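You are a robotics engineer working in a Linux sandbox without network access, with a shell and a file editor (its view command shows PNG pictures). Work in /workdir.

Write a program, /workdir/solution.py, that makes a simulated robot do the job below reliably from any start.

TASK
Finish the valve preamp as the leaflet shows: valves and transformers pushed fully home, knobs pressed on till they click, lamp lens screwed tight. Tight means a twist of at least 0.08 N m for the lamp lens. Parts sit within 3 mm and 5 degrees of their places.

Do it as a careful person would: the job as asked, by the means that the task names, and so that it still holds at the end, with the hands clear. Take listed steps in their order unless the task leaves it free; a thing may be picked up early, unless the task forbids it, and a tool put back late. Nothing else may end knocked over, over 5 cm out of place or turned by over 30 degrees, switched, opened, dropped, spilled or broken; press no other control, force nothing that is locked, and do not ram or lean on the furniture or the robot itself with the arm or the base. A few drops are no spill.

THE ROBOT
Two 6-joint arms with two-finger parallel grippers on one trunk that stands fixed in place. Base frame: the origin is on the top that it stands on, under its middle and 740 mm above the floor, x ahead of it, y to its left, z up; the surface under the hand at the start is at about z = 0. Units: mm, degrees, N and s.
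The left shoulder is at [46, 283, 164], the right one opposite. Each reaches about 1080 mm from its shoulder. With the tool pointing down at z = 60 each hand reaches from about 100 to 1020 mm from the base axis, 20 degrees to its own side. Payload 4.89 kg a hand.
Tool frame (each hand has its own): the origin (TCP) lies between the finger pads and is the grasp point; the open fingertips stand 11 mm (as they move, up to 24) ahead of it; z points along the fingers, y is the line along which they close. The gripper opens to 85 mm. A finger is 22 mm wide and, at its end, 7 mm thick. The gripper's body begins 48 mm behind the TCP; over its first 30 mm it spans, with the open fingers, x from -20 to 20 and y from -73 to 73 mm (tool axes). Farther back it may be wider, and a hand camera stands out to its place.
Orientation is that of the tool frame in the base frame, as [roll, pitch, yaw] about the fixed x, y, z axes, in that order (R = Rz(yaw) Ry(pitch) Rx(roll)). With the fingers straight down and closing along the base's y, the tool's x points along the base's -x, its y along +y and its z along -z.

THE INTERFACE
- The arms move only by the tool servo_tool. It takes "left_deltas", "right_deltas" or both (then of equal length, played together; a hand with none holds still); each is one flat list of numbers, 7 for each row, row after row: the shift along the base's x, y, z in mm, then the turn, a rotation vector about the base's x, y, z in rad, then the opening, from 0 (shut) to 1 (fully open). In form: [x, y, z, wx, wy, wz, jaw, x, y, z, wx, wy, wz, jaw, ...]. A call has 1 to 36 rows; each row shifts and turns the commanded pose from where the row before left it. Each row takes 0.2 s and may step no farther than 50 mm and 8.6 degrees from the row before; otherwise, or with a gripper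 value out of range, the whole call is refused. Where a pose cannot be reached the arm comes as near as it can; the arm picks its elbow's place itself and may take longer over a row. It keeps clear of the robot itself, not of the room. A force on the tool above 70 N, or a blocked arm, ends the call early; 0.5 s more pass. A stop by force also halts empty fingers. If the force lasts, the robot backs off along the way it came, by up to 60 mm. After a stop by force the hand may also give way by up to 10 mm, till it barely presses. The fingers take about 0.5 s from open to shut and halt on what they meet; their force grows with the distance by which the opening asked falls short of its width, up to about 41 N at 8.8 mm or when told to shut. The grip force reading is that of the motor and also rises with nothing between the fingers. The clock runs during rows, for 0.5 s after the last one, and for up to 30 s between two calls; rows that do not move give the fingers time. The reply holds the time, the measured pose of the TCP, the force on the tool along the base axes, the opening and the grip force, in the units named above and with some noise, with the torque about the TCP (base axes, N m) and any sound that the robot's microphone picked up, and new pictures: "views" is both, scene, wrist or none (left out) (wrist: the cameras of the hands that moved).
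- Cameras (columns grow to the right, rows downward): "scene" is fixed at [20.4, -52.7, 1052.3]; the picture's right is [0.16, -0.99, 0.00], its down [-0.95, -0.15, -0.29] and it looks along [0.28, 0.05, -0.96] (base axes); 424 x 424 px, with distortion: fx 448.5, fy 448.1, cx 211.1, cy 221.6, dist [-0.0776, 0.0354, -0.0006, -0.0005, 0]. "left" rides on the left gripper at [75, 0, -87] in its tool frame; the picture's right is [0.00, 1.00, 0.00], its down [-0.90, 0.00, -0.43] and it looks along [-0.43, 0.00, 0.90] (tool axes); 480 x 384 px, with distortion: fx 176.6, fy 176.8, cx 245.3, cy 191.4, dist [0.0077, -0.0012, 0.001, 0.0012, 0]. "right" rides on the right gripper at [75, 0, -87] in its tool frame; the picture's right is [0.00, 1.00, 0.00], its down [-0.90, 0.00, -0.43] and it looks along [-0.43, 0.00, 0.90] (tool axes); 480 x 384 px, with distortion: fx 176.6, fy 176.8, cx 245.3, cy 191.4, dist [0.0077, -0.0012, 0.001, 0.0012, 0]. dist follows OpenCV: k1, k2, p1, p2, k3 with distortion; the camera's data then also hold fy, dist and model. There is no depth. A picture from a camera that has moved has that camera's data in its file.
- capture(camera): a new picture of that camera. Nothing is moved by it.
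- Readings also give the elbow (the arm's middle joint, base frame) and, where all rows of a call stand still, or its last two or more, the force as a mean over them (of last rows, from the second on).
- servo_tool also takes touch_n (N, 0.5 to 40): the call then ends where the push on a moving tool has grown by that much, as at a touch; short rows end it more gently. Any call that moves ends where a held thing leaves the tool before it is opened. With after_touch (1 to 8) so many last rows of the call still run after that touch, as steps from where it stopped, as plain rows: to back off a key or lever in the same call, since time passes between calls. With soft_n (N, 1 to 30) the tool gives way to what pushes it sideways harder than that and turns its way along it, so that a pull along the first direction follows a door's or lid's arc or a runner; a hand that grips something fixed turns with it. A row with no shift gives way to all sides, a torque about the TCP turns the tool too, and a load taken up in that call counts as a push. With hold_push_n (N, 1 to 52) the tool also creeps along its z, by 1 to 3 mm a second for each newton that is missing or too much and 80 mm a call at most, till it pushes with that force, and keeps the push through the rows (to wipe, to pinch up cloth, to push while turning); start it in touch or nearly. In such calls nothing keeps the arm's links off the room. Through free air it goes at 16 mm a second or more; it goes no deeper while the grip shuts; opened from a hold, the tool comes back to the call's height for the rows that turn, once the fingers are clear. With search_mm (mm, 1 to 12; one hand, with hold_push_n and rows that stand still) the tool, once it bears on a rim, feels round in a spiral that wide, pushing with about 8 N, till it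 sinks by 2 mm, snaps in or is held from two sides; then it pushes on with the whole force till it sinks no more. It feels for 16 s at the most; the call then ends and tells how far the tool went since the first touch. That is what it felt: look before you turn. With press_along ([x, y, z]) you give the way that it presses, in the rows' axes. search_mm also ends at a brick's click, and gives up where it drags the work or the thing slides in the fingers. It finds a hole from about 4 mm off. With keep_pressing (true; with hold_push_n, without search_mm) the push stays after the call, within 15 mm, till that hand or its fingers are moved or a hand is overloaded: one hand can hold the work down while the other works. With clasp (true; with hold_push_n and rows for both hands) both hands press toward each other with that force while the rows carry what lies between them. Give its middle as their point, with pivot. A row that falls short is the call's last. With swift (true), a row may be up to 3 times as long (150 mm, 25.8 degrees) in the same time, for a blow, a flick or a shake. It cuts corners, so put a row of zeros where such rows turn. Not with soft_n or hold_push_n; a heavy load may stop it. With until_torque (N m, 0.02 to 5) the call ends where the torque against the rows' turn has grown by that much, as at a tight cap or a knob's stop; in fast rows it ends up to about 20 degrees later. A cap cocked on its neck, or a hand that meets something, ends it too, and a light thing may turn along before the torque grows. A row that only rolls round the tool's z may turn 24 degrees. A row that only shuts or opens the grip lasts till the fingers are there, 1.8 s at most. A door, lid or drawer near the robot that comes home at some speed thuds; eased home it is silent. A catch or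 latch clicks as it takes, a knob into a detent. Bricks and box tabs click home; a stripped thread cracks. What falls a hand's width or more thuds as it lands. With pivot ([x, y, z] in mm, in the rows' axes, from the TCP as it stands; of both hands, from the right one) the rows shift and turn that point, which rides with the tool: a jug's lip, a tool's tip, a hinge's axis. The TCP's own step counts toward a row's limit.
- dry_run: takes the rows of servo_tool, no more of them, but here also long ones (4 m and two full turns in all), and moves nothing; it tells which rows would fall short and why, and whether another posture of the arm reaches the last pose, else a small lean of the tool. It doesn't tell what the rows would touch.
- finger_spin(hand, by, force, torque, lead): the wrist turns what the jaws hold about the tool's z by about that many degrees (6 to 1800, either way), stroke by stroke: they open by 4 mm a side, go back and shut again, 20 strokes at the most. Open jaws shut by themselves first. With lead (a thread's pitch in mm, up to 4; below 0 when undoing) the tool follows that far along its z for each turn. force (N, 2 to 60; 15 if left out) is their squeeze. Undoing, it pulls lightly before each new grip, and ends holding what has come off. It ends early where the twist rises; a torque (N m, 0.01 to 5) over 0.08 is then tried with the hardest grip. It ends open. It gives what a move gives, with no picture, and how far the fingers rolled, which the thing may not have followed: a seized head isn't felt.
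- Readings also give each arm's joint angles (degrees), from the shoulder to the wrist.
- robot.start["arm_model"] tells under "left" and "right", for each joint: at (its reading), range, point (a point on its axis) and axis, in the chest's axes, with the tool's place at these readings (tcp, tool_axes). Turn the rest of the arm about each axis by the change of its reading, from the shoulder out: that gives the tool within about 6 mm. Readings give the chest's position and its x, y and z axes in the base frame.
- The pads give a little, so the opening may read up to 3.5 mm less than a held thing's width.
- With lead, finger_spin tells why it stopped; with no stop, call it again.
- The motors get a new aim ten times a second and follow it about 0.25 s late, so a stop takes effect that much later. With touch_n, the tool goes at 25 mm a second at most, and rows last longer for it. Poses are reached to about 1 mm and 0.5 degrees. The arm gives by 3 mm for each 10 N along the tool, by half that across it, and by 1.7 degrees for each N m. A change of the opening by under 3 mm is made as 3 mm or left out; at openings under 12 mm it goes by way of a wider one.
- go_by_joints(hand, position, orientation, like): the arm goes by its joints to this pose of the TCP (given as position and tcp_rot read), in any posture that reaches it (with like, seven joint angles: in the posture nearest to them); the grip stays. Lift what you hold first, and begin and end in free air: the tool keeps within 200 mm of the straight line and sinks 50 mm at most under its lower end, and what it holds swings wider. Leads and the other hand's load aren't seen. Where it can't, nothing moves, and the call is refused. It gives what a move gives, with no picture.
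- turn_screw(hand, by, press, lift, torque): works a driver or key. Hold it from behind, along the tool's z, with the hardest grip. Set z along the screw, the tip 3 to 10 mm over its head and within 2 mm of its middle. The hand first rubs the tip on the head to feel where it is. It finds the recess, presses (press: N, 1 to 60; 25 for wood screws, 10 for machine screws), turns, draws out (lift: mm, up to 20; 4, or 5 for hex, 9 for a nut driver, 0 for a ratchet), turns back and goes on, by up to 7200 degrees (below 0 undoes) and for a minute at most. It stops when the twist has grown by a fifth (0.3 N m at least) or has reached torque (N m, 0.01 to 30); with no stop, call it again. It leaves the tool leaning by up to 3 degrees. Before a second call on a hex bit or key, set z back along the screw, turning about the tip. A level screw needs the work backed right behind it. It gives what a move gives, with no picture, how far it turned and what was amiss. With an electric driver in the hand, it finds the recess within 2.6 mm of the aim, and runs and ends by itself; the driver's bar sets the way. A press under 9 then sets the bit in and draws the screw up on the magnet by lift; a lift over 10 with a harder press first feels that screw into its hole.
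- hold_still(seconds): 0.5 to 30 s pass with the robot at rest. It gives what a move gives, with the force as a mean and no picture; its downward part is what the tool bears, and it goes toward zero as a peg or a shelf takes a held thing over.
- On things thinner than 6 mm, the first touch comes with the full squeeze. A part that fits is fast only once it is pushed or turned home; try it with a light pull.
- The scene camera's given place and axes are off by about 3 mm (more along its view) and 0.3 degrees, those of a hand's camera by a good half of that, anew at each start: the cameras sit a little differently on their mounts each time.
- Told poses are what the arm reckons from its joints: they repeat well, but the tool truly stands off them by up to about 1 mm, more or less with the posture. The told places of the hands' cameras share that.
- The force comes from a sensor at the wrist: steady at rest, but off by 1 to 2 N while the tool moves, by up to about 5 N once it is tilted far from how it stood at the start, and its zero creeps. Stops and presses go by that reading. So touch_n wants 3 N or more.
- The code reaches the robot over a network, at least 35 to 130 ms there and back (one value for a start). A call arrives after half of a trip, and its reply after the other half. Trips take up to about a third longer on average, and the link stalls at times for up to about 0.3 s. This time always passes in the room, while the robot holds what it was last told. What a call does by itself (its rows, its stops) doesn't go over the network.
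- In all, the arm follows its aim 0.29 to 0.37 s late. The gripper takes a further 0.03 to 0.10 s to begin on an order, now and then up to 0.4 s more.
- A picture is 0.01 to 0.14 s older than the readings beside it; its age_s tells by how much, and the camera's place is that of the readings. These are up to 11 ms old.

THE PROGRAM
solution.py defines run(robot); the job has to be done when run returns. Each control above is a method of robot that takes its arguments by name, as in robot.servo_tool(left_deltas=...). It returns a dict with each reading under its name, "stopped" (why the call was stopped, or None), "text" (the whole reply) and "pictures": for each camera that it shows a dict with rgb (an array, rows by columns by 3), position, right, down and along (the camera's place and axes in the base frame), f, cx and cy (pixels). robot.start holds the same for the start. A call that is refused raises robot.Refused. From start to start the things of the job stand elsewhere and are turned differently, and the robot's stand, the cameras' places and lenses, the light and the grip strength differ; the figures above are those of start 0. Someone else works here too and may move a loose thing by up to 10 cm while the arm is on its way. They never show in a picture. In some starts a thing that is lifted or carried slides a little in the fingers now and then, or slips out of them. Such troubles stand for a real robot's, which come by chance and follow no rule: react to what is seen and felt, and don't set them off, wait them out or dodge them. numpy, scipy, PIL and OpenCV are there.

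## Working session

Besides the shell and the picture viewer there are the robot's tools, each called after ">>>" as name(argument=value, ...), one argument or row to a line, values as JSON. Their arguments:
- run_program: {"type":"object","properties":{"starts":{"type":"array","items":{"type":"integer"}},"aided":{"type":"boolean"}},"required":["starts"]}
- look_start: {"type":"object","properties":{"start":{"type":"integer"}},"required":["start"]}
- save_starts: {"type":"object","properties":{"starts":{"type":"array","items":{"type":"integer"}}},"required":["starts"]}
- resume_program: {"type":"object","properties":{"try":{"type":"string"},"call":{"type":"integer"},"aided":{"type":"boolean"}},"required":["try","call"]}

Start 0 reads:
time_s: 0.0
left_position: [507.3, 239.7, 316.9]
left_tcp_rot: [-180.0, 0.1, 179.9]
left_contact_force: [0.0, 0.0, 0.0]
left_moment: [0.0, 0.0, 0.0]
left_width: 85.1
left_grasp_force: 0.0
left_joint angles: [5.9, -3.7, 0.0, 98.0, 94.3, 90.0, 5.8]
left_elbow: [32.0, 416.1, 588.0]
right_position: [549.4, -237.6, 359.7]
right_tcp_rot: [-179.9, -0.1, -179.9]
right_contact_force: [0.0, 0.0, 0.0]
right_moment: [0.0, 0.0, 0.0]
right_width: 85.1
right_grasp_force: 0.1
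right_joint angles: [5.6, 1.8, 0.0, 86.3, 88.0, 90.1, 5.6]
right_elbow: [73.0, -412.0, 589.4]
chest position: [0.1, -0.0, 164.0]
chest axes: [[1.0, 0.0, 0.0], [0.0, 1.0, 0.0], [0.0, 0.0, 1.0]]
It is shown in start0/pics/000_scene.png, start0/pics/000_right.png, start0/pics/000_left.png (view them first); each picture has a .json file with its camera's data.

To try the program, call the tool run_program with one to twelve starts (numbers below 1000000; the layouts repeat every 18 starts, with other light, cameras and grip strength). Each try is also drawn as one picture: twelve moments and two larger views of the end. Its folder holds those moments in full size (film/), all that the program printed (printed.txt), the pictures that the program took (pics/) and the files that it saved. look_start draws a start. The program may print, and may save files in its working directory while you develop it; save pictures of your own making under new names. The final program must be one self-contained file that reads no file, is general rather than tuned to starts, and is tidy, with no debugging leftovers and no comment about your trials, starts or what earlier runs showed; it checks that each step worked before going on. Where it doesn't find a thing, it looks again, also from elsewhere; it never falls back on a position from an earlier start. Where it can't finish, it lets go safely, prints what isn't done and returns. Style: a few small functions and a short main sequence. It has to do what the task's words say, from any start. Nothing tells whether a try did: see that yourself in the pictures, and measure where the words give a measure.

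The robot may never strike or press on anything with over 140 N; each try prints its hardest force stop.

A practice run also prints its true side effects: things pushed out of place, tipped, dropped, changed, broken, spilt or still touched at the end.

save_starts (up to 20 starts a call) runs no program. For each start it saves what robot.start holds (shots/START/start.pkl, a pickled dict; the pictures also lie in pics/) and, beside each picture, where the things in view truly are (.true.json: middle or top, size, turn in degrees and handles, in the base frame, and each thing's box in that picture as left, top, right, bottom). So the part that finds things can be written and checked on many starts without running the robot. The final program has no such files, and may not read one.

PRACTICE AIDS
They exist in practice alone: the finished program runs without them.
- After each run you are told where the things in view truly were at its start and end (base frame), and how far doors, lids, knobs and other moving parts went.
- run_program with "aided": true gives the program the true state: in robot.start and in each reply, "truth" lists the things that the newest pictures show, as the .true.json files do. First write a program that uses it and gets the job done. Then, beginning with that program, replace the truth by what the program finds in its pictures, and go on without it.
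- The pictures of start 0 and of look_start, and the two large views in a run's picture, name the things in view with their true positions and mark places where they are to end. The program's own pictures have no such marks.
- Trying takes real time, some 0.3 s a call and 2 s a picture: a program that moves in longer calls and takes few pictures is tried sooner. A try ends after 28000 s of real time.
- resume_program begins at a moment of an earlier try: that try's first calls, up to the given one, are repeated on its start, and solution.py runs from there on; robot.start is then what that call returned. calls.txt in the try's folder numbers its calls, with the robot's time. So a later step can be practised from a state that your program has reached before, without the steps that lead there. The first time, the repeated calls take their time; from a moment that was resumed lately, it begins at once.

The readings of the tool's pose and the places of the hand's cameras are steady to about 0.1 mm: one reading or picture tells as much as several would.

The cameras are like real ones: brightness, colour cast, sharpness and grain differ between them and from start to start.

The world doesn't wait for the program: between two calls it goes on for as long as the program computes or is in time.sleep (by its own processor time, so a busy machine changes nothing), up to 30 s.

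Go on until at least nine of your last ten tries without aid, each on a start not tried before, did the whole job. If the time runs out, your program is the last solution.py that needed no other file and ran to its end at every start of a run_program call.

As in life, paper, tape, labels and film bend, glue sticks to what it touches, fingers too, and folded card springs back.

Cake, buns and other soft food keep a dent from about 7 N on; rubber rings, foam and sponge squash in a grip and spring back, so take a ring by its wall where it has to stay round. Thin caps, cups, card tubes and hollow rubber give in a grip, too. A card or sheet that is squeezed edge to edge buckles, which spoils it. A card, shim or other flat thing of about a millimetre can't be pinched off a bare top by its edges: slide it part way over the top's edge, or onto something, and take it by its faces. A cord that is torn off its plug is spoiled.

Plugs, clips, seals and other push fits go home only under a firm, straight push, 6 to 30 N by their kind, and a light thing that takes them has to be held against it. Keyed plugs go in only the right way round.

```bash
cd /workdir; ls -laR . | head -50; cat start0/pics/*.json | head -150; nproc; free -g; python3 -c "import cv2, scipy, numpy; print(cv2.__version__, scipy.__version__, numpy.__version__)"
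```

```text
.:
total 16
drwxr-xr-x  4 agent agent 4096 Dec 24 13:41 .
drwxr-xr-x 22 root  root  4096 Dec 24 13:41 ..
drwxr-xr-x  2 agent agent 4096 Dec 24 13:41 pics
drwxr-xr-x  3 agent agent 4096 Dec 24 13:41 start0

./pics:
total 8
drwxr-xr-x 2 agent agent 4096 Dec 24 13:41 .
drwxr-xr-x 4 agent agent 4096 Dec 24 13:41 ..

./start0:
total 12
drwxr-xr-x 3 agent agent 4096 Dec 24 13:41 .
drwxr-xr-x 4 agent agent 4096 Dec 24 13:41 ..
drwxr-xr-x 2 agent agent 4096 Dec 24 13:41 pics

./start0/pics:
total 880
drwxr-xr-x 2 agent agent   4096 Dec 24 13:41 .
drwxr-xr-x 3 agent agent   4096 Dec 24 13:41 ..
-rw-r--r-- 1 agent agent    269 Jan  1  1970 000_left.json
-rw-r--r-- 1 agent agent 285353 Jan  1  1970 000_left.png
-rw-r--r-- 1 agent agent    272 Jan  1  1970 000_right.json
-rw-r--r-- 1 agent agent 305360 Jan  1  1970 000_right.png
-rw-r--r-- 1 agent agent    274 Jan  1  1970 000_scene.json
-rw-r--r-- 1 agent agent 284386 Jan  1  1970 000_scene.png
{"position": [432.5, 239.5, 404.7], "right": [0.0008, 1.0, 0.0009], "down": [0.9021, -0.0011, 0.4316], "along": [0.4316, 0.0005, -0.9021], "f": 176.6, "cx": 245.3, "cy": 191.4, "fy": 176.8, "dist": [0.0077, -0.0012, 0.001, 0.0012, 0], "model": "radial", "age_s": 0.023}{"position": [474.0, -237.1, 446.6], "right": [-0.0007, 1.0, -0.0011], "down": [0.9031, 0.0012, 0.4292], "along": [0.4292, -0.0006, -0.9031], "f": 176.6, "cx": 245.3, "cy": 191.4, "fy": 176.8, "dist": [0.0077, -0.0012, 0.001, 0.0012, 0], "model": "radial", "age_s": 0.043}{"position": [20.4, -52.7, 1052.3], "right": [0.1581, -0.9874, 0.0], "down": [-0.9457, -0.1514, -0.2876], "along": [0.284, 0.0455, -0.9577], "f": 448.5, "cx": 211.1, "cy": 221.6, "fy": 448.1, "dist": [-0.0776, 0.0354, -0.0006, -0.0005, 0], "model": "radial", "age_s": 0.016}2
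               total        used        free      shared  buff/cache   available
Mem:               3           0           3           0           0           3
Swap:              0           0           0
4.12.0 1.16.1 2.3.5
```

View /workdir/start0/pics/000_scene.png

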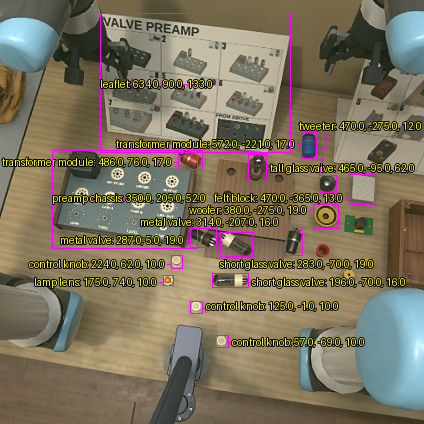

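View /workdir/start0/pics/000_right.png

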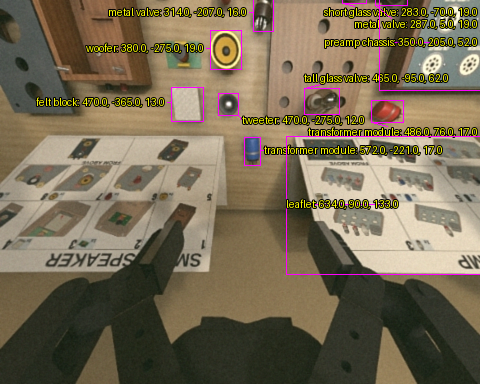

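View /workdir/start0/pics/000_left.png

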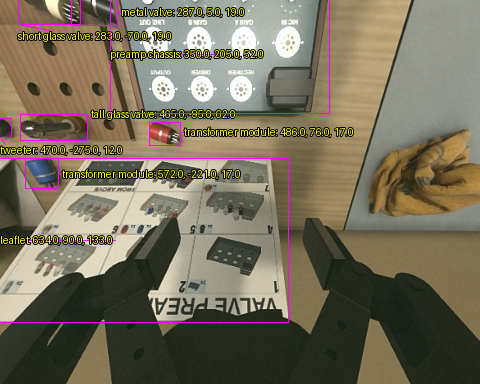

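>>> save_starts(
  starts=[0,1,2,3,4,5,6,7,8,9,10,11,12,13,14,15,16,17],
)

```text
shots/0: start.pkl, pics/000_scene.true.json, pics/000_right.true.json, pics/000_left.true.json
shots/1: start.pkl, pics/000_scene.true.json, pics/000_right.true.json, pics/000_left.true.json
shots/2: start.pkl, pics/000_scene.true.json, pics/000_right.true.json, pics/000_left.true.json
shots/3: start.pkl, pics/000_scene.true.json, pics/000_right.true.json, pics/000_left.true.json
shots/4: start.pkl, pics/000_scene.true.json, pics/000_right.true.json, pics/000_left.true.json
shots/5: start.pkl, pics/000_scene.true.json, pics/000_right.true.json, pics/000_left.true.json
shots/6: start.pkl, pics/000_scene.true.json, pics/000_right.true.json, pics/000_left.true.json
shots/7: start.pkl, pics/000_scene.true.json, pics/000_right.true.json, pics/000_left.true.json
shots/8: start.pkl, pics/000_scene.true.json, pics/000_right.true.json, pics/000_left.true.json
shots/9: start.pkl, pics/000_scene.true.json, pics/000_right.true.json, pics/000_left.true.json
shots/10: start.pkl, pics/000_scene.true.json, pics/000_right.true.json, pics/000_left.true.json
shots/11: start.pkl, pics/000_scene.true.json, pics/000_right.true.json, pics/000_left.true.json
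shots/12: start.pkl, pics/000_scene.true.json, pics/000_right.true.json, pics/000_left.true.json
shots/13: start.pkl, pics/000_scene.true.json, pics/000_right.true.json, pics/000_left.true.json
shots/14: start.pkl, pics/000_scene.true.json, pics/000_right.true.json, pics/000_left.true.json
shots/15: start.pkl, pics/000_scene.true.json, pics/000_right.true.json, pics/000_left.true.json
shots/16: start.pkl, pics/000_scene.true.json, pics/000_right.true.json, pics/000_left.true.json
shots/17: start.pkl, pics/000_scene.true.json, pics/000_right.true.json, pics/000_left.true.json
```

>>> look_start(
  start=1,
)

```text
time_s: 0.0
left_position: [603.9, 423.4, 315.0]
left_tcp_rot: [180.0, 0.0, -180.0]
left_contact_force: [0.0, 0.0, 0.0]
left_moment: [0.0, 0.0, 0.0]
left_width: 85.1
left_grasp_force: 0.0
left_joint angles: [-14.6, 4.9, 0.0, 89.6, 94.5, 90.0, -14.6]
left_elbow: [97.0, 421.8, 587.0]
right_position: [535.5, -169.9, 295.2]
right_tcp_rot: [-180.0, 0.0, -180.0]
right_contact_force: [0.0, 0.0, 0.0]
right_moment: [0.0, 0.0, 0.0]
right_width: 85.1
right_grasp_force: 0.1
right_joint angles: [13.3, 4.2, 0.0, 93.2, 97.4, 90.0, 13.3]
right_elbow: [89.0, -406.1, 588.2]
chest position: [-0.2, -0.1, 164.1]
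chest axes: [[1.0, 0.0, 0.0], [0.0, 1.0, 0.0], [0.0, 0.0, 1.0]]
pictures: runs/002_start1/pics/000_scene.png, runs/002_start1/pics/000_right.png, runs/002_start1/pics/000_left.png
```

```bash
cd /workdir; ls shots/0 shots/0/pics; python3 -c "
import json
d=json.load(open('shots/0/pics/000_scene.true.json'))
print(type(d))
for t in (d if isinstance(d,list) else d.items()): print(t)
import pickle
s=pickle.load(open('shots/0/start.pkl','rb'))
for k,v in s.items():
    if k!='pictures': print(k, v)
print({k:{a:b for a,b in v.items() if a!='rgb'} for k,v in s['pictures'].items()})
"
```

```text
shots/0:
pics
start.pkl

shots/0/pics:
000_left.json
000_left.png
000_left.true.json
000_right.json
000_right.png
000_right.true.json
000_scene.json
000_scene.png
000_scene.true.json
<class 'dict'>
('time_s', 0.0)
('things', [{'name': 'tall glass valve', 'centre': [465.0, -95.0, 62.0], 'size': [43.0, 43.0, 112.0], 'yaw': -90.0, 'tilt': 0, 'foot_top_z': [6.0, 118.0], 'box': [248, 154, 266, 181]}, {'name': 'short glass valve', 'centre': [283.0, -70.0, 19.0], 'size': [32.0, 32.0, 84.0], 'yaw': 169.0, 'tilt': 92, 'foot_top_z': [0.0, 39.0], 'box': [220, 232, 252, 256]}, {'name': 'short glass valve', 'centre': [196.0, -70.0, 16.0], 'size': [32.0, 32.0, 84.0], 'yaw': -170.0, 'tilt': 92, 'foot_top_z': [-8.0, 39.0], 'box': [212, 273, 248, 287]}, {'name': 'transformer module', 'centre': [486.0, 76.0, 17.0], 'size': [35.0, 35.0, 58.0], 'yaw': -110.0, 'tilt': 90, 'foot_top_z': [0.0, 35.0], 'box': [178, 150, 202, 169]}, {'name': 'metal valve', 'centre': [287.0, 5.0, 19.0], 'size': [32.0, 32.0, 66.0], 'yaw': 118.0, 'tilt': 102, 'foot_top_z': [-7.0, 44.0], 'box': [190, 228, 216, 247]}, {'name': 'metal valve', 'centre': [314.0, -207.0, 16.0], 'size': [32.0, 32.0, 66.0], 'yaw': -160.0, 'tilt': 95, 'foot_top_z':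 [-4.0, 36.0], 'box': [285, 227, 302, 255]}, {'name': 'transformer module', 'centre': [572.0, -221.0, 17.0], 'size': [35.0, 35.0, 68.0], 'yaw': -176.0, 'tilt': 90, 'foot_top_z': [0.0, 35.0], 'box': [301, 132, 316, 158]}, {'name': 'control knob', 'centre': [125.0, -1.0, 10.0], 'size': [27.0, 26.0, 20.0], 'yaw': 14.0, 'tilt': 0, 'foot_top_z': [0.0, 20.0], 'box': [190, 301, 202, 313]}, {'name': 'control knob', 'centre': [224.0, 62.0, 10.0], 'size': [27.0, 26.0, 20.0], 'yaw': 69.0, 'tilt': 0, 'foot_top_z': [0.0, 20.0], 'box': [171, 255, 182, 268]}, {'name': 'control knob', 'centre': [57.0, -69.0, 10.0], 'size': [27.0, 26.0, 20.0], 'yaw': 136.0, 'tilt': 0, 'foot_top_z': [0.0, 20.0], 'box': [215, 335, 228, 347]}, {'name': 'lamp lens', 'centre': [175.0, 74.0, 10.0], 'size': [22.0, 22.0, 20.0], 'yaw': -156.0, 'tilt': 0, 'foot_top_z': [0.0, 20.0], 'box': [163, 275, 173, 285]}, {'name': 'leaflet', 'centre': [634.0, 90.0, 133.0], 'size': [420.0, 193.0, 265.0], 'yaw': -90.0, 'tilt': 0, 'foot_top_z': [0.0, 265.0], 'box': [100, 13, 290, 152]}, {'name': 'preamp chassis', 'centre': [350.0, 205.0, 52.0], 'size': [314.0, 184.0, 104.0], 'yaw': -90.0, 'tilt': 0, 'foot_top_z': [0.0, 104.0], 'box': [52, 150, 197, 248]}, {'name': 'tweeter', 'centre': [470.0, -275.0, 12.0], 'size': [42.0, 42.0, 24.0], 'yaw': -90.0, 'tilt': 0, 'foot_top_z': [0.0, 24.0], 'box': [319, 175, 336, 192]}, {'name': 'felt block', 'centre': [470.0, -365.0, 13.0], 'size': [56.0, 66.0, 26.0], 'yaw': -90.0, 'tilt': 0, 'foot_top_z': [0.0, 26.0], 'box': [349, 174, 375, 204]}, {'name': 'woofer', 'centre': [380.0, -275.0, 19.0], 'size': [58.0, 58.0, 38.0], 'yaw': -90.0, 'tilt': 0, 'foot_top_z': [0.0, 38.0], 'box': [313, 204, 338, 228]}])
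stopped None
text time_s: 0.0
left_position: [507.3, 239.7, 316.9]
left_tcp_rot: [-180.0, 0.1, 179.9]
left_contact_force: [0.0, 0.0, 0.0]
left_moment: [0.0, 0.0, 0.0]
left_width: 85.1
left_grasp_force: 0.0
left_joint angles: [5.9, -3.7, 0.0, 98.0, 94.3, 90.0, 5.8]
left_elbow: [32.0, 416.1, 588.0]
right_position: [549.4, -237.6, 359.7]
right_tcp_rot: [-179.9, -0.1, -179.9]
right_contact_force: [0.0, 0.0, 0.0]
right_moment: [0.0, 0.0, 0.0]
right_width: 85.1
right_grasp_force: 0.1
right_joint angles: [5.6, 1.8, 0.0, 86.3, 88.0, 90.1, 5.6]
right_elbow: [73.0, -412.0, 589.4]
chest position: [0.1, -0.0, 164.0]
chest axes: [[1.0, 0.0, 0.0], [0.0, 1.0, 0.0], [0.0, 0.0, 1.0]]
time_s 0.0
left_position [507.3, 239.7, 316.9]
left_tcp_rot [-180.0, 0.1, 179.9]
left_contact_force [0.0, 0.0, 0.0]
left_moment [0.0, 0.0, 0.0]
left_width 85.1
left_grasp_force 0.0
left_joint angles [5.9, -3.7, 0.0, 98.0, 94.3, 90.0, 5.8]
left_elbow [32.0, 416.1, 588.0]
right_position [549.4, -237.6, 359.7]
right_tcp_rot [-179.9, -0.1, -179.9]
right_contact_force [0.0, 0.0, 0.0]
right_moment [0.0, 0.0, 0.0]
right_width 85.1
right_grasp_force 0.1
right_joint angles [5.6, 1.8, 0.0, 86.3, 88.0, 90.1, 5.6]
right_elbow [73.0, -412.0, 589.4]
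chest position [0.1, -0.0, 164.0]
chest axes [[1.0, 0.0, 0.0], [0.0, 1.0, 0.0], [0.0, 0.0, 1.0]]
arm_model {'left': {'at': [5.85, -3.74, 0.0, 98.0, 94.33, 90.04, 5.8], 'range': [[-170.0, 170.0], [-95.0, 112.0], [0.0, 0.0], [2.0, 164.0], [-66.0, 273.0], [-170.0, 170.0], [-175.0, 175.0]], 'point': [[60.0, 420.0, 0.0], [45.9, 282.7, 0.0], [45.9, 282.7, 0.0], [31.7, 415.9, 424.1], [420.6, 376.0, 395.0], [407.6, 249.7, 395.0], [507.2, 239.5, 295.1]], 'axis': [[0.0, 0.0, -1.0], [0.102, 0.9948, 0.0], [0.0, 0.0, 0.0], [0.102, 0.9948, 0.0], [-0.102, -0.9948, 0.0], [0.9948, -0.102, 0.0012], [-0.0012, -0.0006, 1.0]], 'slides': [False, False, False, False, False, False, False], 'tcp': [507.4, 239.6, 153.1], 'tool_axes': [[-1.0, 0.0009, -0.0012], [0.0009, 1.0, 0.0006], [0.0012, 0.0006, -1.0]]}, 'right': {'at': [5.62, 1.82, 0.0, 86.26, 87.99, 90.06, 5.57], 'range': [[-170.0, 170.0], [-95.0, 112.0], [0.0, 0.0], [2.0, 164.0], [-66.0, 273.0], [-170.0, 170.0], [-175.0, 175.0]], 'point': [[60.0, -420.0, 0.0], [46.5, -282.7, 0.0], [46.5, -282.7, 0.0], [72.8, -411.7, 424.8], [462.7, -373.4, 438.0], [450.2, -247.0, 438.0], [549.6, -237.3, 337.8]], 'axis': [[0.0, 0.0, 1.0], [-0.0979, 0.9952, 0.0], [0.0, 0.0, 0.0], [-0.0979, 0.9952, 0.0], [0.0979, -0.9952, 0.0], [-0.9952, -0.0979, 0.0016], [-0.0015, -0.0013, -1.0]], 'slides': [False, False, False, False, False, False, False], 'tcp': [549.4, -237.5, 195.8], 'tool_axes': [[-1.0, -0.0009, 0.0015], [-0.0009, 1.0, -0.0013], [-0.0015, -0.0013, -1.0]]}}
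{'scene': {'position': array([  20.4,  -52.7, 1052.3]), 'right': array([ 0.1581, -0.9874,  0.    ]), 'down': array([-0.9457, -0.1514, -0.2876]), 'along': array([ 0.284 ,  0.0455, -0.9577]), 'f': 448.5, 'cx': 211.1, 'cy': 221.6, 'fy': 448.1, 'dist': array([-0.0776,  0.0354, -0.0006, -0.0005,  0.    ]), 'model': 'radial', 'age_s': 0.016}, 'right': {'position': array([ 474. , -237.1,  446.6]), 'right': array([-7.0e-04,  1.0e+00, -1.1e-03]), 'down': array([0.9031, 0.0012, 0.4292]), 'along': array([ 4.292e-01, -6.000e-04, -9.031e-01]), 'f': 176.6, 'cx': 245.3, 'cy': 191.4, 'fy': 176.8, 'dist': array([ 0.0077, -0.0012,  0.001 ,  0.0012,  0.    ]), 'model': 'radial', 'age_s': 0.043}, 'left': {'position': array([432.5, 239.5, 404.7]), 'right': array([8.e-04, 1.e+00, 9.e-04]), 'down': array([ 0.9021, -0.0011,  0.4316]), 'along': array([ 4.316e-01,  5.000e-04, -9.021e-01]), 'f': 176.6, 'cx': 245.3, 'cy': 191.4, 'fy': 176.8, 'dist': array([ 0.0077, -0.0012,  0.001 ,  0.0012,  0.    ]), 'model': 'radial', 'age_s': 0.023}}
```

```bash
cd /workdir; python3 -c "
from PIL import Image
ims=[Image.open(f'shots/{i}/pics/000_scene.png') for i in range(18)]
for k in range(3):
    W=Image.new('RGB',(636*3,636*2))
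    for j in range(6):
        W.paste(ims[k*6+j].resize((636,636),Image.LANCZOS),((j%3)*636,(j//3)*636))
    W.save(f'pics/m{k}.png')
ims[0].resize((1272,1272),Image.LANCZOS).save('pics/s0.png')
"
```

```text
(no output)
```

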